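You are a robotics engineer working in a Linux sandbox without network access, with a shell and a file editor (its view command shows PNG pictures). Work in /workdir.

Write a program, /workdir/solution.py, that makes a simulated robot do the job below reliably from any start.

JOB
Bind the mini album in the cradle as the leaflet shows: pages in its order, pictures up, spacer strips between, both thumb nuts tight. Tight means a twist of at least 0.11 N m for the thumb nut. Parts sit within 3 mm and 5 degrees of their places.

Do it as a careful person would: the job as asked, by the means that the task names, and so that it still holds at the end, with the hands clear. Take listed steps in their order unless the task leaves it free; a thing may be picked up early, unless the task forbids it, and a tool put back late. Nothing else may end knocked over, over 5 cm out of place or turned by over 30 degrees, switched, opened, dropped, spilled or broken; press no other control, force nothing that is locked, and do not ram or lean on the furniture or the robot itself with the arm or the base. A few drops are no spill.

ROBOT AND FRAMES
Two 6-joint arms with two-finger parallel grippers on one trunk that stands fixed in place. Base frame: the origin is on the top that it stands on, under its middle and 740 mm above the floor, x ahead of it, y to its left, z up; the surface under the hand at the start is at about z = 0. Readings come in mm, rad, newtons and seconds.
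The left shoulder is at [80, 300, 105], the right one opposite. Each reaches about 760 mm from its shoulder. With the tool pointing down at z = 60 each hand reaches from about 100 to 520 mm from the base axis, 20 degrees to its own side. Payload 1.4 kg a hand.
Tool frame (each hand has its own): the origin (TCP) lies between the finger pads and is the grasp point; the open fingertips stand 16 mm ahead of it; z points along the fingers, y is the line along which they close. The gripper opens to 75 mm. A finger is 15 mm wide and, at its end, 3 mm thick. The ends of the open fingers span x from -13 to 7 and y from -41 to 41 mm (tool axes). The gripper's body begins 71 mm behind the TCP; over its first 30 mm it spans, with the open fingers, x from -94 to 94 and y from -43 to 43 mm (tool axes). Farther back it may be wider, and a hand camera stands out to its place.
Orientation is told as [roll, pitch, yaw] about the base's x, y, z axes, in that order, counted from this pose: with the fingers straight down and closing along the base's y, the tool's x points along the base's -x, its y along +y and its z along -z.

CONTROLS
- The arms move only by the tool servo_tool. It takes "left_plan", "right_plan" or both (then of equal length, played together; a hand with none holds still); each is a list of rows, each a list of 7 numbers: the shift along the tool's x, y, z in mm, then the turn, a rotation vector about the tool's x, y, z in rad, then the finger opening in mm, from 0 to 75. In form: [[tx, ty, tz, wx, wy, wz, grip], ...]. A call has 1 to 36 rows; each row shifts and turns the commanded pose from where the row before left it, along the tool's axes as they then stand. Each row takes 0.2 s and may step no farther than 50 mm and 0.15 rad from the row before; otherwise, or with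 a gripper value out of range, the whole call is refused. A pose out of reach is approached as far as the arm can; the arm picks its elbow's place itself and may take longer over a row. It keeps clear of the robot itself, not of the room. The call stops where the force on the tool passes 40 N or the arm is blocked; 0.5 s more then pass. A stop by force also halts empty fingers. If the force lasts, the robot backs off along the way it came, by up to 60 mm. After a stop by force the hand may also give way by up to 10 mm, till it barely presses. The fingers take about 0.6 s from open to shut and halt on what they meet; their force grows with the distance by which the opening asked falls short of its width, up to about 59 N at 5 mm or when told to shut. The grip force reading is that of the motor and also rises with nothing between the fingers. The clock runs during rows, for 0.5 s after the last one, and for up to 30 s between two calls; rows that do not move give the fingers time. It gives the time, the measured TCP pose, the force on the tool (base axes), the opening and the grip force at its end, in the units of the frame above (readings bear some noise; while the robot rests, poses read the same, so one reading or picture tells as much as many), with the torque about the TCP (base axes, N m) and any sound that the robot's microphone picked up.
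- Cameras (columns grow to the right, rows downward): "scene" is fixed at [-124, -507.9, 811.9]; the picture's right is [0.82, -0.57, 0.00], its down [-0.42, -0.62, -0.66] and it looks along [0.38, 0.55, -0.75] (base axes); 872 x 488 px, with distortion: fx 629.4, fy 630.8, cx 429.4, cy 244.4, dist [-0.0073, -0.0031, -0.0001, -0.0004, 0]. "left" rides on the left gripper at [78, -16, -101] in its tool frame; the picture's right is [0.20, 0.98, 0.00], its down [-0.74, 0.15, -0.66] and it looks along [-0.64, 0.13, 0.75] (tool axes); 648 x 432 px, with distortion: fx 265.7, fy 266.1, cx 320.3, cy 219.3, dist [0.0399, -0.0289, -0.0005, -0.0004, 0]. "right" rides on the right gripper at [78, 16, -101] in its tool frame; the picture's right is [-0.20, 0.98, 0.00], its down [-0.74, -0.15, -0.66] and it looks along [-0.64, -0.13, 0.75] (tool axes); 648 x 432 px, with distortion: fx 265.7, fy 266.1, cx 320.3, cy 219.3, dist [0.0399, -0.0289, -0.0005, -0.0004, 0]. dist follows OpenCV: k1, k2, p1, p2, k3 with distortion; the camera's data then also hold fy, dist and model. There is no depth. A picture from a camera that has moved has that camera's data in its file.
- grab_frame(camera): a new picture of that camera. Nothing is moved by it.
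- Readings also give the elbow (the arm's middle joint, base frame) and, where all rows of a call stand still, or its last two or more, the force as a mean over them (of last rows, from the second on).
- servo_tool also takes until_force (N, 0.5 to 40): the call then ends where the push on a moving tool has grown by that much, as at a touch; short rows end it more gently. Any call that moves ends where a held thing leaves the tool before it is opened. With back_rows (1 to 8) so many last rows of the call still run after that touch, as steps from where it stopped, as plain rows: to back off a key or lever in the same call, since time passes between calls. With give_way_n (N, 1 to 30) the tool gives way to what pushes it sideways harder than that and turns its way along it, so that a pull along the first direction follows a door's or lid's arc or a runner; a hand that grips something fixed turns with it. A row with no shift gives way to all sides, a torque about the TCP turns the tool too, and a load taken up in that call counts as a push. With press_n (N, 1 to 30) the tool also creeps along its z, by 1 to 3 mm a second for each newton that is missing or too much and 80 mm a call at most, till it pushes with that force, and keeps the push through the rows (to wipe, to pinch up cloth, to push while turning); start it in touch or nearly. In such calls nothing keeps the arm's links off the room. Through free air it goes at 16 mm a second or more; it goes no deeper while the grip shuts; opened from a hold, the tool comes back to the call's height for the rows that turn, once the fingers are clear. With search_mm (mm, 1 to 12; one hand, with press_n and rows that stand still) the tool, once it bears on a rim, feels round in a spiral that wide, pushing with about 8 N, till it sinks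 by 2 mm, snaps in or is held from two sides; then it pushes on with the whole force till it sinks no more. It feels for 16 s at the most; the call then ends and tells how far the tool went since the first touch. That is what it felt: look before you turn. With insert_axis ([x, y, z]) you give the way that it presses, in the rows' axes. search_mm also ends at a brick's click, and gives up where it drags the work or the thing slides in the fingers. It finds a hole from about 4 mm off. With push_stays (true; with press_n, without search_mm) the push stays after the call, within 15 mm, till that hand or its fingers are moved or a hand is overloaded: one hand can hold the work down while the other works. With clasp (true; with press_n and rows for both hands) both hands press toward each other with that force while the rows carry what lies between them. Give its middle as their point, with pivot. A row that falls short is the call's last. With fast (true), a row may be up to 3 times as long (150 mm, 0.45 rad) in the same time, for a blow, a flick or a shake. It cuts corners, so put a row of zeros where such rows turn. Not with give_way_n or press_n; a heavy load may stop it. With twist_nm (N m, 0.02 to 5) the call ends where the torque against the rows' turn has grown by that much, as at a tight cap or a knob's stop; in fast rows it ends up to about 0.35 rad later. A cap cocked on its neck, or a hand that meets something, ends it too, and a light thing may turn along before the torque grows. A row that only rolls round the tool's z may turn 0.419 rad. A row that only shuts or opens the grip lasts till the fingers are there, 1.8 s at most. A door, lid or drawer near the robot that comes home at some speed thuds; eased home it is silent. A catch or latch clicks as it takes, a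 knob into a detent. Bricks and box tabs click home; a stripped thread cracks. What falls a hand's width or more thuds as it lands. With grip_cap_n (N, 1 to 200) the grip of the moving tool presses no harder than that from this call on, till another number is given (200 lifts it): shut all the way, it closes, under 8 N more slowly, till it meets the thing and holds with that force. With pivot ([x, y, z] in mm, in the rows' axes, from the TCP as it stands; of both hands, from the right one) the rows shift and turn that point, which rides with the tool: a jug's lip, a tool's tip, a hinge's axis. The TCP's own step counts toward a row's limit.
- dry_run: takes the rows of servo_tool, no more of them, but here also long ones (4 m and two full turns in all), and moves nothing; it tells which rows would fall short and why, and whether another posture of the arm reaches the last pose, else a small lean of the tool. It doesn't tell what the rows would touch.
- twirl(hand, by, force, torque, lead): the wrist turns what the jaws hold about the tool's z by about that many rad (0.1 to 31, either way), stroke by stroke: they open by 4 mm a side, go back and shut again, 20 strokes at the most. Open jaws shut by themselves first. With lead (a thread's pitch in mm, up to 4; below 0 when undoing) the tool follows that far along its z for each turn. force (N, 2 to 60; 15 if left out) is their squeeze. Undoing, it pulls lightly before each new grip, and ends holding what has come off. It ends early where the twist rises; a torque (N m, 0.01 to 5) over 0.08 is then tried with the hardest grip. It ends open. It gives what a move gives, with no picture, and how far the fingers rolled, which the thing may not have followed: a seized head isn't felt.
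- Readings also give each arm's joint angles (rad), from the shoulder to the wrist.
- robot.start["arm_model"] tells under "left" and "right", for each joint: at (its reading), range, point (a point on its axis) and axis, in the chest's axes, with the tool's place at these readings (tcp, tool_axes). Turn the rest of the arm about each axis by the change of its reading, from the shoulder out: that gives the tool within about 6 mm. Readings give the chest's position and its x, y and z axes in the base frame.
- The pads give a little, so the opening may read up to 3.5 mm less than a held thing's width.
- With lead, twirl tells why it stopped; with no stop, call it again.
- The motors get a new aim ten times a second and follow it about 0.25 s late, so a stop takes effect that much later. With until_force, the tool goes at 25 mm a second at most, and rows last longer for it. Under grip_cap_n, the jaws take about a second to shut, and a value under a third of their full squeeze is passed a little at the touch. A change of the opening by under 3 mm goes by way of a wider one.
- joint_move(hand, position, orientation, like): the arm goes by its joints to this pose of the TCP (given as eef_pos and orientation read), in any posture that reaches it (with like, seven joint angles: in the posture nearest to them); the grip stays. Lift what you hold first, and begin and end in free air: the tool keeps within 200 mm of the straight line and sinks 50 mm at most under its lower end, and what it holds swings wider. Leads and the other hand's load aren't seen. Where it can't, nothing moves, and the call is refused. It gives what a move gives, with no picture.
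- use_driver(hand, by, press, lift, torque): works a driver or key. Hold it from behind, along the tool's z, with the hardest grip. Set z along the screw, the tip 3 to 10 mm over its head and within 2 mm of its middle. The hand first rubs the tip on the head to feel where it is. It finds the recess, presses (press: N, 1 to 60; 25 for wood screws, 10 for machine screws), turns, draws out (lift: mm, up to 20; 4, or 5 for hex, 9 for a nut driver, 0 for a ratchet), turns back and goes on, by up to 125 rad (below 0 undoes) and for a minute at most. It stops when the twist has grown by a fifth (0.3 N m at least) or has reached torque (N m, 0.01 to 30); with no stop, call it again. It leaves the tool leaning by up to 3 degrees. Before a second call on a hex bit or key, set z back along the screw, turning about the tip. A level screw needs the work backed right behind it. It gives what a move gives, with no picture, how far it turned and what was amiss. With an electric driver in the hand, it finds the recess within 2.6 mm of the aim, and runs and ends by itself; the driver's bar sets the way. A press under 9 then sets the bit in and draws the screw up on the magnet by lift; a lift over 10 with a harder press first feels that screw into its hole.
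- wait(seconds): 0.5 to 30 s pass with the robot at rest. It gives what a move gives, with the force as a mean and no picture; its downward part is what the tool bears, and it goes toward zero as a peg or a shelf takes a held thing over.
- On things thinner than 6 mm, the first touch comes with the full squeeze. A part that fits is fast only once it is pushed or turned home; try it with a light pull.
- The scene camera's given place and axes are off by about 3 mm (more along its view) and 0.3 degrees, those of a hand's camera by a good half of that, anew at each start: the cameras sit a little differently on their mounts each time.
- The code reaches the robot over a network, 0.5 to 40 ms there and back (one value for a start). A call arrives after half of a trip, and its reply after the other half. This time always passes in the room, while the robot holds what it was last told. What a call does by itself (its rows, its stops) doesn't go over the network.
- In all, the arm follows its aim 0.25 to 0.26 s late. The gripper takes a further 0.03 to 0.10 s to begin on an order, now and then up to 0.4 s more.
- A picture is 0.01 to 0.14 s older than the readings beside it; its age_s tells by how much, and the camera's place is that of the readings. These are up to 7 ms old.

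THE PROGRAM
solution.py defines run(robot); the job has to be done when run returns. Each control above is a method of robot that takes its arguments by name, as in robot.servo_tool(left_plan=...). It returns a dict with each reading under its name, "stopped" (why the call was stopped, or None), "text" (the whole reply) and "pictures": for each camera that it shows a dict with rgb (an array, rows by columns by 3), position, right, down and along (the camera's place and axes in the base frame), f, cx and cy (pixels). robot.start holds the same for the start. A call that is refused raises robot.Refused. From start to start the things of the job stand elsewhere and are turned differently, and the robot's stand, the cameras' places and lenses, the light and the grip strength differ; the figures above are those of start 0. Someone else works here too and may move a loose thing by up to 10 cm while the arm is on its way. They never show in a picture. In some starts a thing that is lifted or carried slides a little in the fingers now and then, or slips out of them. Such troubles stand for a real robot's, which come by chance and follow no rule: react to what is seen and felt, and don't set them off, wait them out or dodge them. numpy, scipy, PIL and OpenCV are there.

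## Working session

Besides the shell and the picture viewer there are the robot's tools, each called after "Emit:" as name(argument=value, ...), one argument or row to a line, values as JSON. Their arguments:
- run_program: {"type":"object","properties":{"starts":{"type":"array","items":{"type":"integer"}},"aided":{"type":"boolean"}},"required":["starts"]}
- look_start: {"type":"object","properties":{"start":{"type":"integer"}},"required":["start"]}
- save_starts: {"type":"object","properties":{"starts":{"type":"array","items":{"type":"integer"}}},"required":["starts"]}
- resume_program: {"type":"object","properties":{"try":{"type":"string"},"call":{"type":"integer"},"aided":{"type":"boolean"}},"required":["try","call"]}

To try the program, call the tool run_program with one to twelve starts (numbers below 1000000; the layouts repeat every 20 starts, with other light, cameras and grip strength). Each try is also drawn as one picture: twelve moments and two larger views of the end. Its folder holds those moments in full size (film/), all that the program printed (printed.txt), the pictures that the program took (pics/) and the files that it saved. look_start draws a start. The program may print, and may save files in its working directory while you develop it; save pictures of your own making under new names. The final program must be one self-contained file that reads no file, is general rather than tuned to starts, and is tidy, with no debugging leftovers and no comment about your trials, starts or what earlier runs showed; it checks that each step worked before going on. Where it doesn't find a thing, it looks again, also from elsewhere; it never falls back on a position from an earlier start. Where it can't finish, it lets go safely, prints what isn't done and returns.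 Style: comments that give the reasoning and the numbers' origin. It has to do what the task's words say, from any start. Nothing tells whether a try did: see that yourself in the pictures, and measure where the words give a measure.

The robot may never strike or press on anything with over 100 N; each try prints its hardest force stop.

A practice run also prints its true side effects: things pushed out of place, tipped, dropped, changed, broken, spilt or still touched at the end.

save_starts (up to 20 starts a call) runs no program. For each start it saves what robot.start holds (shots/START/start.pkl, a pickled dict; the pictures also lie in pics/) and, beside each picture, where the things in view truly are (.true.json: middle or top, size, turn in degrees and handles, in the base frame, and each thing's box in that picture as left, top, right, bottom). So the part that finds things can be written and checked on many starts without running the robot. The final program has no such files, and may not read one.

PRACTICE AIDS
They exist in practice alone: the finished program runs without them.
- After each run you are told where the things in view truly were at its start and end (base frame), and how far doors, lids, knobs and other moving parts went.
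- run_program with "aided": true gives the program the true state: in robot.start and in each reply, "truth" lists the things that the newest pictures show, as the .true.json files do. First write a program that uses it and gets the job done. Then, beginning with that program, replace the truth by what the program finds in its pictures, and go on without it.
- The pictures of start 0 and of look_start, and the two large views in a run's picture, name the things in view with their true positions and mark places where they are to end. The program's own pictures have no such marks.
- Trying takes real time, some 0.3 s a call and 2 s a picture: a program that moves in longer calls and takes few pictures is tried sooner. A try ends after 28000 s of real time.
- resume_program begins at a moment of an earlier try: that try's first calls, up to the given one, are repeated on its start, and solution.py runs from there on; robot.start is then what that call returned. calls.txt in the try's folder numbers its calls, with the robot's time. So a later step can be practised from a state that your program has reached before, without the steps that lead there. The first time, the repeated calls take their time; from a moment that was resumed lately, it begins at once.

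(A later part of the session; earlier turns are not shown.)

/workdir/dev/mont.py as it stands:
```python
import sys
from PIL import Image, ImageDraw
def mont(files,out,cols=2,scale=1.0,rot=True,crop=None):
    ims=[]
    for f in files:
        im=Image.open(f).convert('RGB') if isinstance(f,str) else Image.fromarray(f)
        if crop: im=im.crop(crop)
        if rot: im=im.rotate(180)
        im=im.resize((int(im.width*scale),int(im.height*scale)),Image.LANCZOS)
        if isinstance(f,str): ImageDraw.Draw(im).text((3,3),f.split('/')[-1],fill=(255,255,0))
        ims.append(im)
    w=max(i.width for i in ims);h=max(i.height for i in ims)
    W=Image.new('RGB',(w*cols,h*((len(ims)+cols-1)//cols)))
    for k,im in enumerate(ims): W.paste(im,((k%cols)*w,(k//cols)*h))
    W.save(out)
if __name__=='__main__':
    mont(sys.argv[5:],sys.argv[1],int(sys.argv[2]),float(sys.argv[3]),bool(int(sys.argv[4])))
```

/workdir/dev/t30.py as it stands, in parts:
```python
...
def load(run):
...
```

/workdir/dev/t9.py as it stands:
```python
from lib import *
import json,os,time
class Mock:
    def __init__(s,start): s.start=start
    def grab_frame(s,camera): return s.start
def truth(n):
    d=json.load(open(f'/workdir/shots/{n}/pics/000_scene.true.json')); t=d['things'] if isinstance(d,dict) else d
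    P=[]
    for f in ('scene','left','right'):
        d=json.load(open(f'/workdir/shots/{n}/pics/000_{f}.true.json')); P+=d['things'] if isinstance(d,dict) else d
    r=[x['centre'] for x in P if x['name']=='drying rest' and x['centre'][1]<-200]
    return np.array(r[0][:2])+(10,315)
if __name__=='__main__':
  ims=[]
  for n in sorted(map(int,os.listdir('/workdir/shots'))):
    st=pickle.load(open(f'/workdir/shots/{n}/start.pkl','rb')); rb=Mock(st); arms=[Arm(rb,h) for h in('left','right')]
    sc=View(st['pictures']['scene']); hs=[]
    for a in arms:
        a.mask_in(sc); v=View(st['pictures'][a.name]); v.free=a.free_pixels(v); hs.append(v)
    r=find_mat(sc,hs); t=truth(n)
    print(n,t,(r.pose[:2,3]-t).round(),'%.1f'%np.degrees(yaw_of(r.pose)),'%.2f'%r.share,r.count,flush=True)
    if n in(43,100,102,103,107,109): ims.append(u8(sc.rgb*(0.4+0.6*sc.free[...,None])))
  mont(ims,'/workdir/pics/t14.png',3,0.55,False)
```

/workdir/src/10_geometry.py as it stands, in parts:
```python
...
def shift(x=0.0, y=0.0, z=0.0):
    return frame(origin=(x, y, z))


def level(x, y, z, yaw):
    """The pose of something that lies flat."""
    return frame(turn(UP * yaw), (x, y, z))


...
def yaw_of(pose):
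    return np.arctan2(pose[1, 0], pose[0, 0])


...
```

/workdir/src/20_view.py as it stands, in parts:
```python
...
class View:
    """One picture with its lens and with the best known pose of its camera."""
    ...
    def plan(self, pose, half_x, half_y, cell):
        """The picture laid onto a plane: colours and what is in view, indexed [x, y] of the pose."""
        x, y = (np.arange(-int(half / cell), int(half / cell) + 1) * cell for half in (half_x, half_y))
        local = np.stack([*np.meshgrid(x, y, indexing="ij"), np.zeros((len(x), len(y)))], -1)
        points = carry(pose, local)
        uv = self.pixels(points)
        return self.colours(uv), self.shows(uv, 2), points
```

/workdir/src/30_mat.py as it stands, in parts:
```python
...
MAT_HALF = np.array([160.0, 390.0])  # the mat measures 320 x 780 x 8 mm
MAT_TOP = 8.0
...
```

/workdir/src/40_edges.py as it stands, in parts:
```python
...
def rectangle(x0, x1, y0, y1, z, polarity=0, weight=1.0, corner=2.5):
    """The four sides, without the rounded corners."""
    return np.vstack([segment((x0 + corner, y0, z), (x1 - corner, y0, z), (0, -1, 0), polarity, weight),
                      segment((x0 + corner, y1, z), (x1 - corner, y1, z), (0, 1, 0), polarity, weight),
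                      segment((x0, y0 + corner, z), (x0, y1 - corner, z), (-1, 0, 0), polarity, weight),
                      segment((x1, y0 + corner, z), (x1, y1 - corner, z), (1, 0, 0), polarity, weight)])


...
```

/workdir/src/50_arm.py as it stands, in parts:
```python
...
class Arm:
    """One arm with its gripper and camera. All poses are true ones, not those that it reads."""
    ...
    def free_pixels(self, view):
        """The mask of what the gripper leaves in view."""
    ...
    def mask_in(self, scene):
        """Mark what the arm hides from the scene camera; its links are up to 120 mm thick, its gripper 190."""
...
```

```bash
cd /workdir && cat src/50_arm.py
```

```text
# ---------------------------------------------------------------------------
# The arms
# ---------------------------------------------------------------------------

WIDE_OPEN = 75.0
AT_LIMIT = 0.06   # rad that a joint should keep from its end, to leave room for corrections
TOUCH = 8.0       # N; the joints' friction alone makes the vertical force read up to 4 N
FINGERTIP = 16.0  # the fingertips stand this far ahead of the TCP

# The fingers' outlines as the hand's camera sees them, measured in pictures: which finger (-1 on
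# the camera's side), both ends (tool axes, y outward from the finger's inner face), outward direction.
FINGER_LINES = [(-1, (7.1, 2.7, 11.5), (7.4, 6.9, -13.0), (0, 1, 0)),
                (-1, (7.8, 9.6, -20.5), (7.8, 22.3, -51.0), (0, 1, 0)),
                (1, (8.0, 1.5, 11.5), (8.0, 6.0, -14.0), (0, 1, 0)),
                (1, (8.1, 8.7, -20.5), (8.2, 18.8, -45.0), (0, 1, 0)),
                (-1, (-9.4, -0.4, 9.5), (-52.9, 2.3, -38.5), (-1, 0, 0)),
                (1, (-9.4, -0.4, 9.5), (-52.9, 2.3, -38.5), (-1, 0, 0)),
                (1, (-2.0, 0.0, 15.1), (3.0, 0.0, 15.1), (0, 0, 1))]
FINGER_HULLS = [[(8, 0, 15), (8, 2.5, 15), (-6, 0, 15), (8, 9.5, -20), (8, 0, -20), (-36, 0, -20)],
                [(8, 9.5, -20), (8, 0, -20), (-36, 0, -20), (8, 27, -56), (10, 27, -70), (-75, 0, -62)]]


class Chain:
    """An arm's joints and links, as robot.start tells them."""

    TURNING = [0, 1, 3, 4, 5, 6]  # the third of the seven joints is fixed

    def __init__(self, start, name):
        model = start["arm_model"][name]
        chest = frame(nearest_rotation(np.array(start["chest axes"]).T), start["chest position"])
        self.at = np.array(model["at"])[self.TURNING]
        self.low, self.high = (np.array(model["range"])[self.TURNING] + (0.02, -0.02)).T
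        self.low[2] = 0.45  # with the elbow straighter than this, the arm is hard to steer
        self.points = carry(chest, model["point"])[self.TURNING]
        self.axes = unit(np.array(model["axis"])[self.TURNING] @ chest[:3, :3].T)
        self.tool = chest @ frame(nearest_rotation(np.array(model["tool_axes"]).T), model["tcp"])

    def pose(self, joints):
        """The tool's pose, and how it changes with each joint (6 x 6)."""
        pose, axes, points = np.eye(4), [], []
        for axis, point, angle in zip(self.axes, self.points, joints - self.at):
            axes.append(pose[:3, :3] @ axis)
            points.append(carry(pose, point))
            rotation = turn(axis * angle)
            pose = pose @ frame(rotation, point - rotation @ point)
        pose = pose @ self.tool
        return pose, np.c_[np.cross(axes, pose[:3, 3] - points), axes].T


class TrueChain:
    """Where the tool truly is at given joint readings, learnt from the pictures of the mat.

    The unknowns: each joint's zero (6), the arm's foot's shift (3) and turn (3), and the sag of
    shoulder and elbow (2). Their usual values and spreads come from calibrating against the grid.
    """

    USUAL = np.r_[np.radians([0, 0.45, 0.3, 0, 0, 0]), 0, 0, 0, np.radians([0, -1.1, 0, 0.3, 0.3])]
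    SPREAD = np.r_[np.radians([1, 1, 1, 5, 2, 3]), 20, 12, 6, np.radians([0.5, 0.6, 1, 0.3, 0.3])]
    SCATTER = np.array([0.6, 0.6, 0.6, 0.004, 0.004, 0.004])  # backlash that no model explains

    def __init__(self, chain):
        self.chain = chain
        self.errors = self.USUAL.copy()
        self.covariance = np.diag(self.SPREAD ** 2)
        self.rest = np.zeros(6)  # what the model left unexplained in the newest picture

    def model(self, joints):
        """The pose, and how it changes with the joints and with the unknowns."""
        levers = -self.chain.pose(joints)[1][2, 1:3] / 300
        joints = joints + self.errors[:6] + np.r_[0, self.errors[12:] * levers, 0, 0, 0]
        pose, by_joint = self.chain.pose(joints)
        foot, rotation = self.chain.points[0], turn(self.errors[9:12])
        by_foot = np.eye(6)
        by_foot[:3, 3:] = np.cross(np.eye(3), pose[:3, 3] - foot).T
        pose = frame(rotation, foot - rotation @ foot + self.errors[6:9]) @ pose
        return pose, by_joint, np.c_[by_joint, by_foot, by_joint[:, 1:3] * levers]

    def pose(self, joints):
        return moved(self.model(joints)[0], self.rest)

    def doubt(self, joints):
        """By how many mm the predicted place may be off."""
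        slope = self.model(joints)[2][:3]
        return 1 + np.sqrt(np.trace(slope @ self.covariance @ slope.T))

    def learn(self, sightings):
        """Fit the unknowns to pairs of joint readings and true poses, the newest last."""
        for _ in range(2 if len(sightings) > 8 else 4):
            normal_matrix = np.diag(1 / self.SPREAD ** 2)
            gradient = (self.USUAL - self.errors) / self.SPREAD ** 2
            for joints, seen in sightings:
                pose, _, slope = self.model(joints)
                slope = slope / self.SCATTER[:, None]
                normal_matrix += slope.T @ slope
                gradient += slope.T @ (difference(pose, seen) / self.SCATTER)
            self.covariance = np.linalg.inv(normal_matrix)
            self.errors = self.errors + self.covariance @ gradient
        self.rest = difference(self.model(joints)[0], seen)

    def solve(self, goal, joints):
        """The readings near the given ones that put the tool there; at a joint's limit the turn gives way."""
        weight = np.array([1, 1, 1, 40, 40, 10])
        for _ in range(25):
            pose, slope, _ = self.model(joints)
            error = difference(moved(pose, self.rest), goal) * weight
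            # The rows below the slope damp the step, which a nearly straight elbow would blow up.
            low, high = np.maximum(self.chain.low - joints, -0.25), np.minimum(self.chain.high - joints, 0.25)
            step = lsq_linear(np.vstack([slope * weight[:, None], 4 * np.eye(6)]), np.r_[error, np.zeros(6)],
                              (low, high), method="bvls").x
            joints = joints + step
            if np.abs(step).max() < 2e-4:
                break
        return joints

    def posture(self, goal, joints):
        """Like solve(), for a goal that may lie far off: first aim the shoulder and the wrist's roll."""
        joints, foot = joints.copy(), self.chain.points[0]
        now, then = (np.arctan2(*(pose[:3, 3] - foot)[1::-1]) for pose in (self.pose(joints), goal))
        joints[0] += wrap(then - now) * np.sign(self.chain.axes[0, 2])
        pose, slope, _ = self.model(joints)
        roll = yaw_of(inverse(pose) @ goal) * np.sign(slope[3:, 5] @ pose[:3, 2])
        joints[5] = wrap(joints[5] + roll)
        return self.solve(goal, np.clip(joints, self.chain.low, self.chain.high))


class Arm:
    """One arm with its gripper and camera. All poses are true ones, not those that it reads."""

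    def __init__(self, robot, name):
        self.robot, self.name = robot, name
        self.side = 1 if name == "left" else -1
        self.chain = Chain(robot.start, name)
        self.true = TrueChain(self.chain)
        self.reading = robot.start
        self.command = self.read_pose()  # the rows of servo_tool go on from the last commanded pose
        self.grip = WIDE_OPEN
        self.mat = None
        self.told_mount = inverse(self.command) @ View(robot.start["pictures"][name]).told
        self.mount = self.told_mount
        self.finger_views, self.sightings = [], []
        self.load = self.in_hand = None  # what it holds, and that thing's pose in the tool's frame
        self.load_share = 1.0            # how well the load's edges fitted in the last picture
        self.taken_from = None           # where the load lay

    def read(self, what):
        return np.array(self.reading[f"{self.name}_{what}"], float)

    def read_pose(self):
        rotation = Rotation.from_euler("xyz", self.read("orientation")).as_matrix()
        return frame(rotation, self.read("eef_pos")) @ FINGERS_DOWN

    @property
    def joints(self):
        """The angles read in steps of 0.1 degrees, or 0.7 mm at the tool; the tool's pose reads finer."""
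        joints = self.read("joint angles")[Chain.TURNING]
        pose, slope = self.chain.pose(joints)
        return joints + np.linalg.solve(slope, difference(pose, self.read_pose())).clip(-0.01, 0.01)

    @property
    def pose(self):
        return self.true.pose(self.joints)

    @property
    def opening(self):
        return float(self.read("opening"))

    @property
    def presses(self):
        """Whether something holds the tool up."""
        return self.read("contact_force")[2] > TOUCH

    def spans(self, thing):
        """Whether the shut fingers stand as far apart as the thing is wide; the pads give by up to 3.5 mm."""
        return thing.width - 4.5 < self.opening < thing.width + 1.5

    def bearing(self, pose):
        """The direction in which a place lies from the arm's foot."""
        return np.arctan2(*(pose[:3, 3] - self.chain.points[0])[1::-1])

    def distance(self, pose):
        return np.linalg.norm((pose[:3, 3] - self.chain.points[0])[:2])

    def nearest(self, goal):
        """The pose that the tool would reach when sent to the goal."""
        return self.true.pose(self.true.posture(goal, self.joints))

    def strain(self, goal):
        """0 for a pose well within reach, AT_LIMIT where a joint is at its end, then plus the rad that it misses by.

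        A nearly straight elbow counts as well, for small moves then turn the joints far.
        """
        joints = self.true.posture(goal, self.joints)
        error = difference(goal, self.true.pose(joints))
        margin = np.minimum(joints - self.chain.low, self.chain.high - joints).min()
        return (np.linalg.norm(error[3:]) + np.linalg.norm(error[:3]) / 100
                + max(0, AT_LIMIT - margin) + 0.15 * max(0, 0.9 - joints[2]))

    def meets_itself(self, *goals):
        """Close to the arm's foot, the gripper's wide body may meet it."""
        poses = [self.command, *self.route(goals, 40)[::-3][::-1]]
        rows = [[*(difference(a, b).reshape(2, 3) @ a[:3, :3]).ravel(), self.grip] for a, b in zip(poses, poses[1:])]
        return "robot's body" in self.robot.dry_run(**{self.name + "_plan": np.array(rows).tolist()})["text"]

    # -- moving --

    def route(self, goals, pace):
        """Poses as the arm reads them, pace mm apart, that lead along straight lines through the goals."""
        path, joints = [], self.joints
        for goal in goals:
            end = self.true.posture(goal, joints)
            a, b = self.true.pose(joints)[:3, 3], self.true.pose(end)[:3, 3]
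            swing = np.linalg.norm(self.true.model(joints)[1][3:] @ (end - joints))
            count = int(np.ceil(max(np.linalg.norm(b - a) / pace, swing / 0.11, 1)))
            for part in np.arange(1, count + 1) / count:
                between = np.clip(joints + part * (end - joints), self.chain.low, self.chain.high)
                between = self.true.solve(frame(self.true.pose(between)[:3, :3], a + part * (b - a)), between)
                path.append(self.chain.pose(between)[0])
            joints = end
        return path

    def go(self, *goals, pace=35.0, **options):
        """Move through the goals, pace mm a row. Tells whether nothing stopped it."""
        path = self.route(goals, pace)
        lag = difference(self.chain.pose(self.joints)[0], self.command)
        shares = np.linspace(1, 0, len(path) + 1)[1:]
        done = self.play([moved(pose, lag * share) for pose, share in zip(path, shares)], **options)
        if done and not self.presses:
            # The tool comes to rest about 1 mm off its command. Half of that is new with each move and
            # half lasts (sag, friction), so the next moves allow for a running mean of it.
            self.command = moved(self.command, 0.4 * difference(self.command, self.read_pose()))
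        return done

    def play(self, poses, **options):
        """Send poses, as the arm reads them, in rows of 50 mm and 0.15 rad at most (fast ones 0.45 rad)."""
        rows, most_turn = [], 0.44 if options.get("fast") else 0.145
        for pose in poses:
            change = difference(self.command, pose)
            count = int(max(np.linalg.norm(change[:3]) / 48, np.linalg.norm(change[3:]) / most_turn)) + 1
            for left in range(count, 0, -1):
                change = difference(self.command, pose).reshape(2, 3) @ self.command[:3, :3] / left
                step, swing = change[0].round(1), change[1].round(4)  # the robot rounds them so
                rows.append([*step, *swing, self.grip])
                self.command = self.command @ frame(turn(swing), step)
        for first in range(0, len(rows), 36):
            plan = np.array(rows[first:first + 36]).tolist()
            self.reading = self.robot.servo_tool(**{self.name + "_plan": plan}, **options)
            if self.reading["stopped"]:
                break
        astray = difference(self.command, self.read_pose())
        if self.reading["stopped"] or np.linalg.norm(astray[:3]) > 8 or np.linalg.norm(astray[3:]) > 0.06:
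            self.command = self.read_pose()  # as the robot does after a stop, or a row that fell short
        return not self.reading["stopped"] and np.linalg.norm(astray[:3]) < 20

    def swivel(self, start, axis, angle, pace, **options):
        """From the pose `start`, turn about the vertical through a point, pace rad a row.

        The TCP lies beside the last joint's axis, so the whole arm takes part, and its errors would
        lead a plain roll some millimetres astray.
        """
        path, joints = [], self.joints
        for part in np.linspace(0, angle, int(abs(angle) / pace) + 2)[1:]:
            joints = self.true.solve(level(*axis, part) @ shift(*-axis) @ start, joints)
            path.append(self.chain.pose(joints)[0])
        self.play(path, **options)

    def set_grip(self, opening, **options):
        self.grip = float(np.clip(opening, 0, WIDE_OPEN))
        self.play([self.command], **options)

    # -- seeing --

    def finger_frames(self, opening):
        """For each finger, how to take points from its table into the tool's frame."""
        sides = {finger: finger * self.side for finger in (-1, 1)}
        return {finger: frame(np.diag([1, y, 1]), (0, y * opening / 2, 0)) for finger, y in sides.items()}

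    def calibrate_mount(self, view):
        """The camera sits some 6 mm off its told place at most; the open fingers in its pictures show where.

        A fit finds its way from some 4 mm off, so it is begun from all round.
        """
        view = copy(view)
        view.pose = self.told_mount
        self.finger_views.append(view)
        frames = self.finger_frames(WIDE_OPEN)
        rows = np.vstack([segment(*carry(frames[finger], (a, b)), frames[finger][:3, :3] @ out, 1)
                          for finger, a, b, out in FINGER_LINES])
        results = [fit(lambda eye: rows, self.finger_views, shift(*start), (3, 3, 3, 0.002, 0.002, 0.002),
                       reaches=(7, 5, 3, 2, 2)) for start in product((-4, 0, 4), repeat=3)]
        self.mount = inverse(max(results, key=lambda result: result.share).pose) @ self.told_mount

    def free_pixels(self, view):
        """The mask of what the gripper leaves in view."""
        reach = max(45, self.opening / 2 + 27)
        hulls = [carry(place, hull) for place in self.finger_frames(self.opening).values() for hull in FINGER_HULLS]
        hulls.append([(x, y * reach, z) for x, z in ((10, -60), (-75, -60), (10, -90), (-75, -110)) for y in (-1, 1)])
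        free = np.ones(view.rgb.shape[:2], np.uint8)
        for hull in hulls:
            local = carry(inverse(self.mount), hull)
            uv = local[:, :2] / local[:, 2:] * view.focal + view.centre
            cv2.fillConvexPoly(free, cv2.convexHull(np.round(uv).astype(np.int32)), 0)
        return cv2.erode(free, np.ones((7, 7), np.uint8))

    def mask_in(self, scene):
        """Mark what the arm hides from the scene camera; its links are up to 120 mm thick, its gripper 190."""
        pose = self.read_pose()
        corners = np.array([self.chain.points[0] * (1, 1, 0), self.chain.points[1], self.read("elbow"),
                            carry(pose, (0, 0, -210)), carry(pose, (0, 0, -70))])
        for a, b, radius in zip(corners, corners[1:], (60, 60, 60, 95)):
            for point in np.linspace(a, b, 10):
                size = radius * scene.focal[0] / np.linalg.norm(point - scene.eye)
                cv2.circle(scene.free, scene.pixels(point).astype(int).tolist(), int(size), 0, -1)

    def look(self):
        """A new picture. If view.sure, the grid in it has told where the camera and the tool are."""
        view = View(self.robot.grab_frame(camera=self.name)["pictures"][self.name])
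        if self.opening > WIDE_OPEN - 0.5 and len(self.finger_views) < 5:
            self.calibrate_mount(view)
        view.free = self.free_pixels(view)
        # Before anything is learnt, the place that the tool reads is the best guess.
        expected = self.pose if self.sightings else self.read_pose()
        doubt = self.true.doubt(self.joints) if self.sightings else 12.0

        def guess(rotation):
            axes = expected[:3, :3] if rotation is None else rotation @ self.mount[:3, :3].T
            return frame(axes, expected[:3, 3]) @ self.mount

        camera = locate_camera(view, self.mat, guess, doubt)
        view.sure = camera is not None
        view.pose = camera if view.sure else guess(None)
        if view.sure:
            # Of several sightings in one posture only the newest counts.
            self.sightings = [old for old in self.sightings[-40:] if np.abs(old[0] - self.joints).max() > 0.15]
            self.sightings.append((self.joints, camera))
            self.true.learn([(joints, seen @ inverse(self.mount)) for joints, seen in self.sightings])
        return view
```

```bash
cd /workdir && cat src/60_things.py
```

```text
# ---------------------------------------------------------------------------
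# The things of the job. Sizes are measured in pictures located by the grid.
# ---------------------------------------------------------------------------
# A thing's frame lies in the middle of its underside: x along its length, y toward its holes, z up.

RAIL_TOP = 20.0      # the drying rests stand 12 mm high on the mat
POST_X, POST_Y = 35.0, 19.0
POST_TOP = 44.0      # above the post cover's underside
THREAD_TOP = 41.5    # a nut comes down this far before it has to be turned

# Colours as log(red / green), log(blue / green) and log brightness, each relative to the mat's,
# which takes out the light and the camera's cast; then the spread of the hue and of the brightness.
COLOURS = {"red": (1.17, -0.24, -0.3, 0.25, 0.8), "yellow": (0.27, -1.25, 0.05, 0.25, 0.8),
           "green": (-0.59, -0.44, -0.55, 0.2, 0.8), "blue": (-0.5, 0.33, -0.1, 0.2, 0.8),
           "brown": (0.35, -0.49, 0.1, 0.08, 0.8), "wood": (0.22, -0.34, 0.25, 0.07, 0.8),
           "dark": (0.1, 0.02, -1.0, 0.08, 0.45), "pale": (0.02, -0.15, 0.5, 0.16, 0.35),
           "teal": (-0.17, -0.01, -0.35, 0.08, 0.6), "brass": (0.32, -1.1, -0.2, 0.28, 1.0)}


def likeness(colours, white, name):
    """From 0 to 1: how much like the named colour these are, where a grey thing has the colour white."""
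    red, blue, bright, hue_spread, bright_spread = COLOURS[name]
    logs = np.log((colours.clip(0) + 5) / (white + 5))
    hue = np.hypot(logs[..., 0] - logs[..., 1] - red, logs[..., 2] - logs[..., 1] - blue) / hue_spread
    return np.exp(-0.5 * (hue ** 4 + ((logs.mean(-1) - bright) / bright_spread) ** 4))


def post_edges(x, above, eye):
    """A post's outline above some height; its last 7 mm taper to a tip of 2 mm radius."""
    rows = [circle(x, POST_Y, POST_TOP, 2.0, count=12),
            cone_sides((x, POST_Y), (POST_TOP - 7, 2.95), (POST_TOP - 1, 2.15), eye)]
    if above < POST_TOP - 10:
        rows.append(cone_sides((x, POST_Y), (above + 1, 2.95), (POST_TOP - 7, 2.95), eye))
    return np.vstack(rows)


class Thing:
    name = "thing"
    period = 2 * np.pi                 # the turn after which it looks the same
    supports = (RAIL_TOP, MAT_TOP)     # heights at which it may lie
    holes = ((-POST_X, POST_Y, 0), (POST_X, POST_Y, 0))
    rim = POST_TOP                     # the height in the album at which it may catch on its way down
    least_count = 50                   # so many samples of its edges must be in view
    least_share = 0.62                 # with the right pose over 75 % of them meet an edge, by chance about half
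    least_held_share = 0.62            # the same between the fingers
    least_sought_share = 0.62          # the same where it is sought anew
    good_share = 0.75                  # below this, there may be a better fit nearby
    slip = (1.5, 0.4, 3, 0.015, 0.08, 0.01)  # leeway in the fingers: it may slide and pivot between them
    tumble = (8, 8, 12, 0.35, 0.2, 0.15)     # leeway from where its colours lie, after a fall
    half, thick, height = (0.0, 0.0), 0.0, 0.0
    faces = ()                         # seen from above: colour, x from, x to, y from, y to
    bulges = ()                        # boxes (low corner, high corner) that may hide its own edges

    def __init__(self):
        self.pose = None
        self.misses = 0  # attempts at it that went wrong
        self.seat = shift(y=POST_Y - self.holes[0][1])  # its place in the album's frame, but for the height

    @property
    def face_height(self):
        return self.thick

    @property
    def leads(self):
        """The points of its underside that must get past the rim."""
        return self.holes

    @property
    def width(self):
        return 2 * self.half[1]

    def outline(self, eye):
        raise NotImplementedError

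    def edges(self, eye):
        rows = self.outline(eye)
        return rows[~hidden(rows[:, :3], eye, [(np.eye(4), *box) for box in self.bulges])]

    def board(self):
        return rectangle(-self.half[0], self.half[0], -self.half[1], self.half[1], self.thick)

    def hole_rims(self):
        return np.vstack([circle(x, y, self.thick, 3.45, count=16) for x, y, _ in self.holes])

    def pattern(self, x, y):
        """For each of its colours, weights of these points: positive where it belongs, negative up to 6 mm round it."""
        near = (np.abs(x) < self.half[0] + 6) & (np.abs(y) < self.half[1] + 6)
        wanted = {face[0]: np.zeros(x.shape, bool) for face in self.faces if face[0]}
        for colour, x0, x1, y0, y1 in self.faces:
            for name in wanted:
                wanted[name][(x > x0) & (x < x1) & (y > y0) & (y < y1)] = name == colour
        return {name: np.float32((inside / inside.sum() - (near & ~inside) / (near & ~inside).sum()) / len(wanted))
                for name, inside in wanted.items()}

    def is_shown_by(self, result):
        return result.share > self.least_share and result.count >= self.least_count

    def is_found_by(self, result):
        return self.is_shown_by(result) and result.share > self.least_sought_share

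    def covers(self, pose):
        return self.pose is not None and np.all(np.abs((inverse(self.pose) @ pose)[:2, 3]) < self.half)

    def boxes(self, pose):
        """What it hides of other things, with a margin for the blur of its own edges."""
        half = np.array(self.half) + 0.8
        return [(pose, (*-half, 0), (*half, self.thick)), *((pose, *box) for box in self.bulges)]


class Page(Thing):
    half, thick, height = (55.0, 29.0), 2.4, 6.0
    bulges = (((-46.8, -24.8, 2.4), (46.8, 3.8, 5.9)),)  # the picture stands proud of the page

    def __init__(self, colour):
        super().__init__()
        self.name = f"{colour} page"
        self.faces = ((colour, -55, 55, -29, 29), (None, -47, 47, -25, 4))

    def outline(self, eye):
        return np.vstack([self.board(), self.hole_rims(), rectangle(-47, 47, -25, 4, self.height, -1)])


class Strip(Thing):
    name, period = "spacer strip", np.pi
    holes = ((-POST_X, 0, 0), (POST_X, 0, 0))
    half, thick, height = (55.0, 10.0), 4.0, 4.0
    faces = (("brown", -55, 55, -10, 10),)
    least_count = 35

    def outline(self, eye):
        """Of a side seen at a grazing angle, the upper and the lower edge lie too close to be told apart."""
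        board = self.board()
        slants = slant(board, eye)
        return np.vstack([board[(slants < 0) | (slants > 0.4)], self.hole_rims()])


class PostCover(Thing):
    name = "post cover"
    half, thick, height = (57.0, 30.0), 3.0, POST_TOP
    rim, leads = 6.0, ((-57, 0, 0), (57, 0, 0))  # its ends go between the cradle's walls
    # From close up, reflections on the posts spoil up to a third of its samples.
    least_share, least_held_share, least_sought_share = 0.55, 0.55, 0.7
    faces = (("dark", -57, 57, -30, 30), ("pale", -47, 47, -25, 4))
    bulges = (((-46.8, -24.8, 3.0), (46.8, 3.8, 6.5)),)

    def outline(self, eye):
        return np.vstack([self.board(), rectangle(-47, 47, -25, 4, 6.6, -1),
                          *(post_edges(x, self.thick, eye) for x in (-POST_X, POST_X))])


class PatternedCover(Thing):
    name = "patterned cover"
    half, thick, height = (57.0, 30.0), 3.0, 3.0
    faces = (("dark", -57, 57, 8, 30), ("pale", -57, 57, -30, 8))

    def outline(self, eye):
        """Its sides are as dark as its spine, so along the spine's near sides it is the lower edge that shows."""
        board = self.board()
        board[facing(board, eye) & (board[:, 1] > 8), 2] = 0.4
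        return np.vstack([board, self.hole_rims(), segment((-55, 8.1, 3), (55, 8.1, 3), (0, 1, 0), -1)])


class Nut(Thing):
    """A knurled head, 20 mm across and 8 mm high, on a narrow collar."""

    name, period, supports = "thumb nut", 0.0, (MAT_TOP,)
    holes = ((0, 0, 0),)
    half, thick, height = (10.0, 10.0), 12.0, 12.0
    # Its thread takes hold at the first touch of the post's tip. Lifted from there it would lift the
    # album, so that it counts as being on with a wide margin.
    rim = POST_TOP + 3
    # It mirrors the dark gripper, so that much of its outline fades against the dark spine.
    least_count, least_share, least_held_share = 20, 0.5, 0.25
    least_sought_share = 0.78  # in plain view it reaches 85 % standing, and up to 70 % lying on its side
    slip = (0.02, 0.3, 3, 0.002, 0.002, 0.002)  # it is too small to show its distance, and slides only downward
    tumble = (5, 5, 12, 0.002, 0.002, 0.002)
    faces = (("brass", -9, 9, -9, 9),)
    views = ()  # the newest pictures of it on its post, since it was last turned

    def outline(self, eye):
        """Its silhouette and hole. The near top edge is left out: its bevel glints now light, now dark."""
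        top, foot = circle(0, 0, 11.7, 9.9, count=48), circle(0, 0, 3.7, 9.75, count=48)
        return np.vstack([top[~facing(top, eye)], foot[facing(foot, eye)], circle(0, 0, 12, 3.05, count=8),
                          cone_sides((0, 0), (4, 9.85), (11.5, 9.85), eye)])


class Cradle(Thing):
    name, period, supports = "cradle", np.pi, (MAT_TOP,)
    half, thick, height = (75.1, 50.2), 10.0, 30.0
    face_height = 22.0
    good_share = 1.0  # shifted by a wall's thickness, up to 85 % of its samples still meet an edge
    ledge = 24.0  # the post cover rests this high, between two wooden blocks with walls round it
    faces = (("teal", -75, 75, -50, 50), ("wood", -66, -40, -38, 38), ("wood", 40, 66, -38, 38))
    bulges = tuple((np.minimum(*corners) + 0.2, np.maximum(*corners) - 0.2)
                   for low, high in (((40, -38, 10), (65.5, 38, ledge)), ((57.7, -38, 10), (65.5, 38, 29)),
                                     ((40, 32, 10), (65.5, 38, 29)), ((40, -38, 10), (65.5, -32, 29)))
                   for corners in (np.array([low, high]), np.array([low, high]) * (-1, 1, 1)))

    def outline(self, eye):
        """The edges of base and walls; their bevels make the walls look half a millimetre lower.

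        The base is rounded: its near edges show 1 mm farther in, and at a grazing angle they are vague.
        """
        base = rectangle(-self.half[0], self.half[0], -self.half[1], self.half[1], self.thick, weight=0.1)
        slants = slant(base, eye)
        base[slants > 0, :3] -= base[slants > 0, 6:9]
        rows = [base[(slants < -0.15) | (slants > 0.25)]]
        for end in (-1, 1):
            rows += [segment((65.6 * end, -36, 29.4), (65.6 * end, 36, 29.4), (end, 0, 0)),
                     segment((57.6 * end, -30, 29.4), (57.6 * end, 30, 29.4), (-end, 0, 0)),
                     segment((39.8 * end, -30, self.ledge), (39.8 * end, 30, self.ledge), (-end, 0, 0))]
            for side in (-1, 1):
                rows += [segment((41 * end, 38 * side, 29.6), (65 * end, 38 * side, 29.6), (0, side, 0)),
                         segment((41 * end, 32 * side, 29.6), (57 * end, 32 * side, 29.6), (0, -side, 0))]
        return np.vstack(rows)


class Album:
    """The post cover with what is stacked on it so far, in the post cover's frame."""

    def __init__(self):
        self.pose = None
        self.parts = []
        self.nuts = []  # those that are tight

    @property
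    def thick(self):
        return sum(part.thick for part in self.parts)

    @property
    def free_posts(self):
        return [x for x in (-POST_X, POST_X) if all(nut.seat[0, 3] != x for nut in self.nuts)]

    def place_of(self, part, height):
        return self.pose @ raised(part.seat, height)

    def spears(self, part):
        """Whether a post stands in one of the part's holes."""
        x, y, z = carry(inverse(self.pose) @ part.pose, part.holes).T
        return bool(self.parts) and np.any((np.hypot(np.abs(x) - POST_X, y - POST_Y) < 4) & (z < POST_TOP))

    def misfit(self, part, height):
        """How far the part's leads lie beside their places at the most, and how high each is above that height."""
        place = self.place_of(part, height)
        if part.period == np.pi and part.pose[:3, 0] @ place[:3, 0] < 0:  # either way round will do
            place = place @ level(0, 0, 0, np.pi)
        errors = carry(part.pose, part.leads) - carry(place, part.leads)
        return np.linalg.norm(errors[:, :2], axis=1).max(), errors[:, 2]

    def marks(self, eye):
        """The outlines of the posts, or of the nuts on them."""
        rows = [post_edges(x, self.thick, eye) for x in self.free_posts]
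        for nut in self.nuts:
            place = np.r_[nut.seat[:2, 3], self.thick]
            rows.append(nut.edges(eye - place) + np.r_[place, np.zeros(8)])
        return np.vstack(rows)


def colour_maps(names, views, plane, half_x, half_y, cell):
    """For each colour, a map of it on the plane from all views; steep looks count most."""
    sums, total = dict.fromkeys(names, 0.0), 1e-6
    for view in views:
        colours, seen, points = view.plan(plane, half_x, half_y, cell)
        weight = seen * (unit(view.eye - points) @ plane[:3, 2]).clip(0) ** 8
        total = total + weight
        for name in names:
            sums[name] = sums[name] + weight * likeness(colours, view.mat_colour, name)
    return {name: (sums[name] / total).astype(np.float32) for name in names}, points


def colour_matches(thing, views, plane):
    """Scores and poses on the plane, best first, at which the colours lie as on the thing's face."""
    cell = 2.0
    steps = int(np.hypot(*thing.half) / cell + 6)
    x, y = np.mgrid[-steps:steps + 1, -steps:steps + 1] * cell
    maps, points = colour_maps(thing.pattern(x, y), views, plane, *(MAT_HALF + 40), cell)
    yaws = np.arange(0, max(thing.period, 0.01), np.radians(4))
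    scores = np.zeros((len(yaws), *points.shape[:2]), np.float32)
    for score, yaw in zip(scores, yaws):
        pattern = thing.pattern(np.cos(yaw) * x + np.sin(yaw) * y, np.cos(yaw) * y - np.sin(yaw) * x)
        for name, weights in pattern.items():
            score += cv2.filter2D(maps[name], -1, weights, borderType=cv2.BORDER_CONSTANT)
    best = scores.max(0)
    peaks = np.argwhere((best == ndimage.maximum_filter(best, 13)) & (best > 0.25))
    return [(best[i, j], level(*points[i, j], yaw_of(plane) + yaws[scores[:, i, j].argmax()]))
            for i, j in sorted(peaks, key=lambda p: -best[p[0], p[1]])[:8]]


def colour_fit(thing, views, guess):
    """The pose of the thing's face, at any height and tilt, that suits the colours best (a cross-entropy search)."""
    x, y = np.meshgrid(*(np.linspace(-half - 5.5, half + 5.5, int(half / 3) + 12) for half in thing.half))
    face, pattern = np.c_[x.ravel(), y.ravel(), np.zeros(x.size)], thing.pattern(x.ravel(), y.ravel())
    maps = [(view, np.float32(likeness(view.soft, view.mat_colour, name) * view.free), weights)
            for view in views for name, weights in pattern.items()]
    mean, spread, random = np.zeros(6), np.array(thing.tumble), np.random.default_rng(0)
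    for _ in range(16):
        draws = mean + spread * random.standard_normal((160, 6))
        points = np.array([carry(guess @ frame(turn(draw[3:]), draw[:3]), face) for draw in draws])
        scores = sum(cv2.remap(likes, np.float32(view.pixels(points)), None, cv2.INTER_LINEAR) @ weights
                     for view, likes, weights in maps)
        best = draws[np.argsort(-scores)[:16]]
        mean, spread = best.mean(0), (spread + best.std(0)) / 2
    return guess @ frame(turn(mean[3:]), mean[:3])


# Leeways, along and about a thing's own axes.
LYING = (4, 4, 0.2, 0.003, 0.003, 0.06)         # it lies flat at a known height
ON_POSTS = (1, 1, 3, 0.05, 0.05, 0.02)          # it may have caught anywhere on the posts
ON_SEAT = (1.5, 1.5, 0.2, 0.03, 0.003, 0.02)    # it is down, but may sag by 2 degrees about its holes' line
UNMOVED = (0.6, 0.3, 0.8, 0.005, 0.015, 0.005)  # it has kept its place in the fingers


def fit_around(thing, views, guess, leeway, boxes=(), enough=None):
    """Like fit(), but if too few samples meet an edge, try again from all round the guess.

    A fit finds its way from some 2 mm off, so only the directions with more leeway need new starts.
    """
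    best = fit(thing.edges, views, guess, leeway, boxes)
    if best.share < (enough or thing.good_share):
        levers = (1, 1, 1, thing.half[1], thing.half[0], 0)
        for start in product(*((-1.25 * free, 0, 1.25 * free) if free * lever > 2 else (0,)
                               for free, lever in zip(leeway, levers))):
            if any(start):
                result = fit(thing.edges, views, guess @ frame(turn(start[3:]), start[:3]), leeway, boxes)
                if result.share > best.share + 0.02 and result.count >= thing.least_count:
                    best = result
    return best


def nearest_views(views, pose, count=3):
    return sorted(views, key=lambda view: np.linalg.norm(view.eye - pose[:3, 3]))[:count]


def fit_freely(thing, views, guess):
    """Like fit(), for a thing that may lie aslant at any height; that takes pictures from several sides."""
    return fit(thing.edges, views, guess, np.array(thing.tumble) / 3, reaches=(8, 6, 4, 3, 2, 2))


def search(thing, views, mat, support, taken=(), margin=0.0):
    """The poses, best first, where colours and edges fit the thing lying at that height, clear of those taken.

    margin: by how much the fit must be better than just passable, as it is for a thing in plain view.
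    """
    found = []
    for score, pose in colour_matches(thing, views, raised(mat, support + thing.face_height - MAT_TOP)):
        if not any(other.covers(pose) for other in taken):
            near = nearest_views(views, pose)
            result = fit_around(thing, near, raised(pose, -thing.face_height), LYING)
            if thing.is_found_by(result) and result.share > thing.least_share + margin:
                aslant = fit_freely(thing, near, result.pose)
                note('search', thing.name, result.share, aslant.share, difference(result.pose, aslant.pose))
                found.append((score + result.share, (aslant if aslant.share > result.share + 0.12 else result).pose))
    return [pose for _, pose in sorted(found, key=lambda pair: -pair[0])]


def search_fallen(thing, views, mat, others):
    """The best pose of a thing that may have fallen onto anything, apart from the others of its kind."""
    def is_new(pose):
        return all(np.linalg.norm((pose - other.pose)[:2, 3]) > 6 for other in others if other.pose is not None)

    found = []
    for height in (15, 35, 60):  # about on the rests, on the cradle, on the album
        matches = [face for _, face in colour_matches(thing, views, raised(mat, height)) if is_new(face)]
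        for face in matches[:3]:
            near = nearest_views(views, face, 5)
            result = fit_freely(thing, near, colour_fit(thing, near, face) @ shift(z=-thing.face_height))
            # Steeper than 50 degrees, the gripper's body would meet the table before the fingers met the thing.
            if thing.is_found_by(result) and is_new(result.pose) and tilt_of(result.pose) < 0.9:
                found.append(result)
    return max(found, key=lambda result: result.share).pose if found else None
```

```bash
cd /workdir && cat dev/lib.py && cat /tmp/ed.py && cat build.py && ls shots | wc -l && cat > dev/t40.py <<'EOF'
from t9 import *
def rough(scene,hands,wide,w):
    cell, blue = 5.0, 0.0
    for view in (scene, *hands):
        colours, seen, points = view.plan(shift(300, 0, MAT_TOP), 450, 750, cell)
        ratio = np.log((colours[..., 2].clip(0) + 8) / (colours[..., 0].clip(0) + 8))
        blue = blue + (ratio - np.percentile(ratio[seen], 25) - 0.35).clip(-0.3, 0.3) * seen
    x, y = np.meshgrid(np.arange(-90, 91) * cell, np.arange(-115, 116) * cell, indexing="ij")
    out=[]
    for wide,w in zip(wide,w):
        best, guess = -np.inf, None
        for yaw in np.radians(np.arange(-20, 21, 2)):
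            c, s = np.cos(yaw), np.sin(yaw)
            beyond = np.maximum(np.abs(c * x + s * y) - MAT_HALF[0], np.abs(c * y - s * x) - MAT_HALF[1])
            rim = (-np.sign(beyond)*np.where(np.abs(beyond) < 20, 1, w*(np.abs(beyond)<wide))).astype(np.float32)
            score = cv2.filter2D(np.float32(blue), -1, rim, borderType=cv2.BORDER_CONSTANT)
            at = np.unravel_index(score.argmax(), score.shape)
            if score[at] > best:
                best, guess = score[at], level(*points[at], yaw)
        out.append(guess)
    return out,blue
if __name__=='__main__':
  for n in sorted(map(int,os.listdir('/workdir/shots')))[int(sys.argv[1])::2]:
    st=pickle.load(open(f'/workdir/shots/{n}/start.pkl','rb')); rb=Mock(st); arms=[Arm(rb,h) for h in('left','right')]
    sc=View(st['pictures']['scene']); hs=[]
    for a in arms:
        a.mask_in(sc); v=View(st['pictures'][a.name]); v.free=a.free_pixels(v); hs.append(v)
    t=truth(n) if n%20!=2 else np.array([290,-80])
    out,blue=rough(sc,hs,(20,120,120,80),(0,0.3,0.6,0.5))
    print(n,*['%5d %5d %5.1f |'%(*(g[:2,3]-t),np.degrees(yaw_of(g))) for g in out],flush=True)
EOF
export PYTHONPATH=$PYTHONPATH:/workdir/dev; cd dev; (OMP_NUM_THREADS=1 timeout 550 python t40.py 0 > /tmp/m0.txt &  OMP_NUM_THREADS=1 timeout 550 python t40.py 1 > /tmp/m1.txt; wait); cat /tmp/m0.txt /tmp/m1.txt | sort -n | awk '{a=0; for(i=0;i<4;i++){x=$(2+4*i);y=$(3+4*i); if(x*x+y*y>225)a=1}; if(a)print}'; cat /tmp/m0.txt /tmp/m1.txt | wc -l
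```

```text
import glob,pickle,sys
for _f in sorted(glob.glob('/workdir/src/[0-9]*.py')): exec(compile(open(_f).read(),_f,'exec'))
from mont import mont
np.set_printoptions(precision=2,suppress=True,linewidth=200)
def calviews(s):
    am,log=pickle.load(open(f'/workdir/runs/004_start{s}/log.pkl','rb')); _,loc=pickle.load(open(f'/workdir/dev/loc{s}.pkl','rb'))
    out={}
    for k,h,tag,r,p0,R0,p,R,i in loc:
        if tag in('small','rot'): continue
        c=View(log[k][2]['pictures'][h]); c.pose=frame(R,p); c.r=r; c.h=h; c.tag=tag; out[k]=c
    return out
def overlay(view,items,sc=4,pad=12,gain=1.3,rot=True,box=None):
    """items: (rows,pose)"""
    uvs=[view.pixels(carry(T,r[:,:3])) for r,T in items]
    a=np.vstack(uvs); a=a[np.all((a>0)&(a<view.size),1)]
    lo=np.maximum(a.min(0)-pad,0).astype(int); hi=np.minimum(a.max(0)+pad,view.size).astype(int)
    if box: lo,hi=np.array(box[:2]),np.array(box[2:])
    im=cv2.resize(np.clip(view.rgb[lo[1]:hi[1],lo[0]:hi[0]]*gain,0,255).astype(np.uint8),None,fx=sc,fy=sc,interpolation=cv2.INTER_CUBIC)
    for k,uv in enumerate(uvs):
        for p in uv[view.shows(uv)]: cv2.circle(im,tuple(np.round(((p-lo+.5)*sc-.5)*16).astype(int)),14,[(0,255,0),(255,0,255),(0,255,255)][k%3],-1,cv2.LINE_AA,4)
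    return im[::-1,::-1].copy() if rot else im
def loadviews(run,only=None):
    import os
    L=sum((pickle.load(open(f,'rb')) for f in sorted(glob.glob(f'/workdir/runs/{run}/views*.pkl'))),[]); out=[]
    for k,d in enumerate(L):
        if only is not None and k not in only: out.append(None); continue
        v=View.__new__(View); v.rgb=cv2.imdecode(d['rgb'],1).astype(np.float32); v.soft=cv2.GaussianBlur(v.rgb,(0,0),.6); v.size=np.array(v.rgb.shape[1::-1])
        v.focal,v.centre,v.dist=d['lens']; v.free=np.unpackbits(d['free']).reshape(v.rgb.shape[:2]); v.index=k
        for a in d:
            if a not in('rgb','lens','free'): setattr(v,a,d[a])
        out.append(v)
    return out
def u8(a,g=1): return (np.asarray(a)*g).clip(0,255).astype(np.uint8)
def edit(p,pairs):
    s=open(p).read()
    for a,b in pairs:
        assert s.count(a)==1,(a,s.count(a)); s=s.replace(a,b)
    open(p,'w').write(s)
import glob,sys,re
files=sorted(glob.glob('/workdir/src/[0-9]*.py'))+['/workdir/dev/'+a for a in sys.argv[1:]]
text='\n\n\n'.join(open(f).read().strip('\n') for f in files)+'\n'
if len(sys.argv)==1:
    text=text.replace('def note(*a):\n    pass\n\n\n','')
    text=re.sub(r'(?m)^ *note\(.*\n','',text)
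    assert 'note(' not in text
open('/workdir/solution.py','w').write(text)
compile(text,'solution.py','exec'); print('built',len(text.split('\n')),'lines')
161
1   -15    -5   2.0 |   -15    -5   2.0 |   -15    -5   2.0 |   -15     0  -2.0 |
7     0     5   2.0 |     0  -130  -2.0 |     0  -130  -2.0 |     5    10  -2.0 |
18   -10     0   0.0 |   -10     0   0.0 |   -10   -40  -2.0 |   -10     0   0.0 |
138   -20   -25  -2.0 |   -20   -25  -2.0 |   -20   -25  -2.0 |   -20   -25  -2.0 |
211     5  -125  -2.0 |    10    -5  -2.0 |    10    -5  -2.0 |    10     0  -2.0 |
354    -5     0  -2.0 |    -5     0  -2.0 |    -5   -40  -2.0 |    -5     0  -2.0 |
366     0  -130   2.0 |    -5     0   2.0 |    -5     0   2.0 |    -5     5   0.0 |
161
```

```bash
cd /workdir/dev && export PYTHONPATH=$PYTHONPATH:/workdir/dev && cat > t41.py <<'EOF'
from t40 import *
ims=[]
for n in (7,211,366,18,354,138):
    st=pickle.load(open(f'/workdir/shots/{n}/start.pkl','rb')); rb=Mock(st); arms=[Arm(rb,h) for h in('left','right')]
    sc=View(st['pictures']['scene']); hs=[]
    for a in arms:
        a.mask_in(sc); v=View(st['pictures'][a.name]); v.free=a.free_pixels(v); hs.append(v)
    t=truth(n)
    out,blue=rough(sc,hs,(),())
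    im=cv2.cvtColor(u8(128+blue*250),cv2.COLOR_GRAY2RGB)
    cv2.rectangle(im,(int((t[1]-390+750)/5),int((t[0]-160+150)/5)),(int((t[1]+390+750)/5),int((t[0]+160+150)/5)),(255,0,0),1)
    ims.append(cv2.resize(im[::-1,::-1],None,fx=2,fy=2,interpolation=cv2.INTER_NEAREST))
    ims.append(cv2.resize(u8(sc.rgb),(602,362)))
mont(ims,'/workdir/pics/t41.png',4,0.75,False)
EOF
python t41.py
```

```text
(no output)
```

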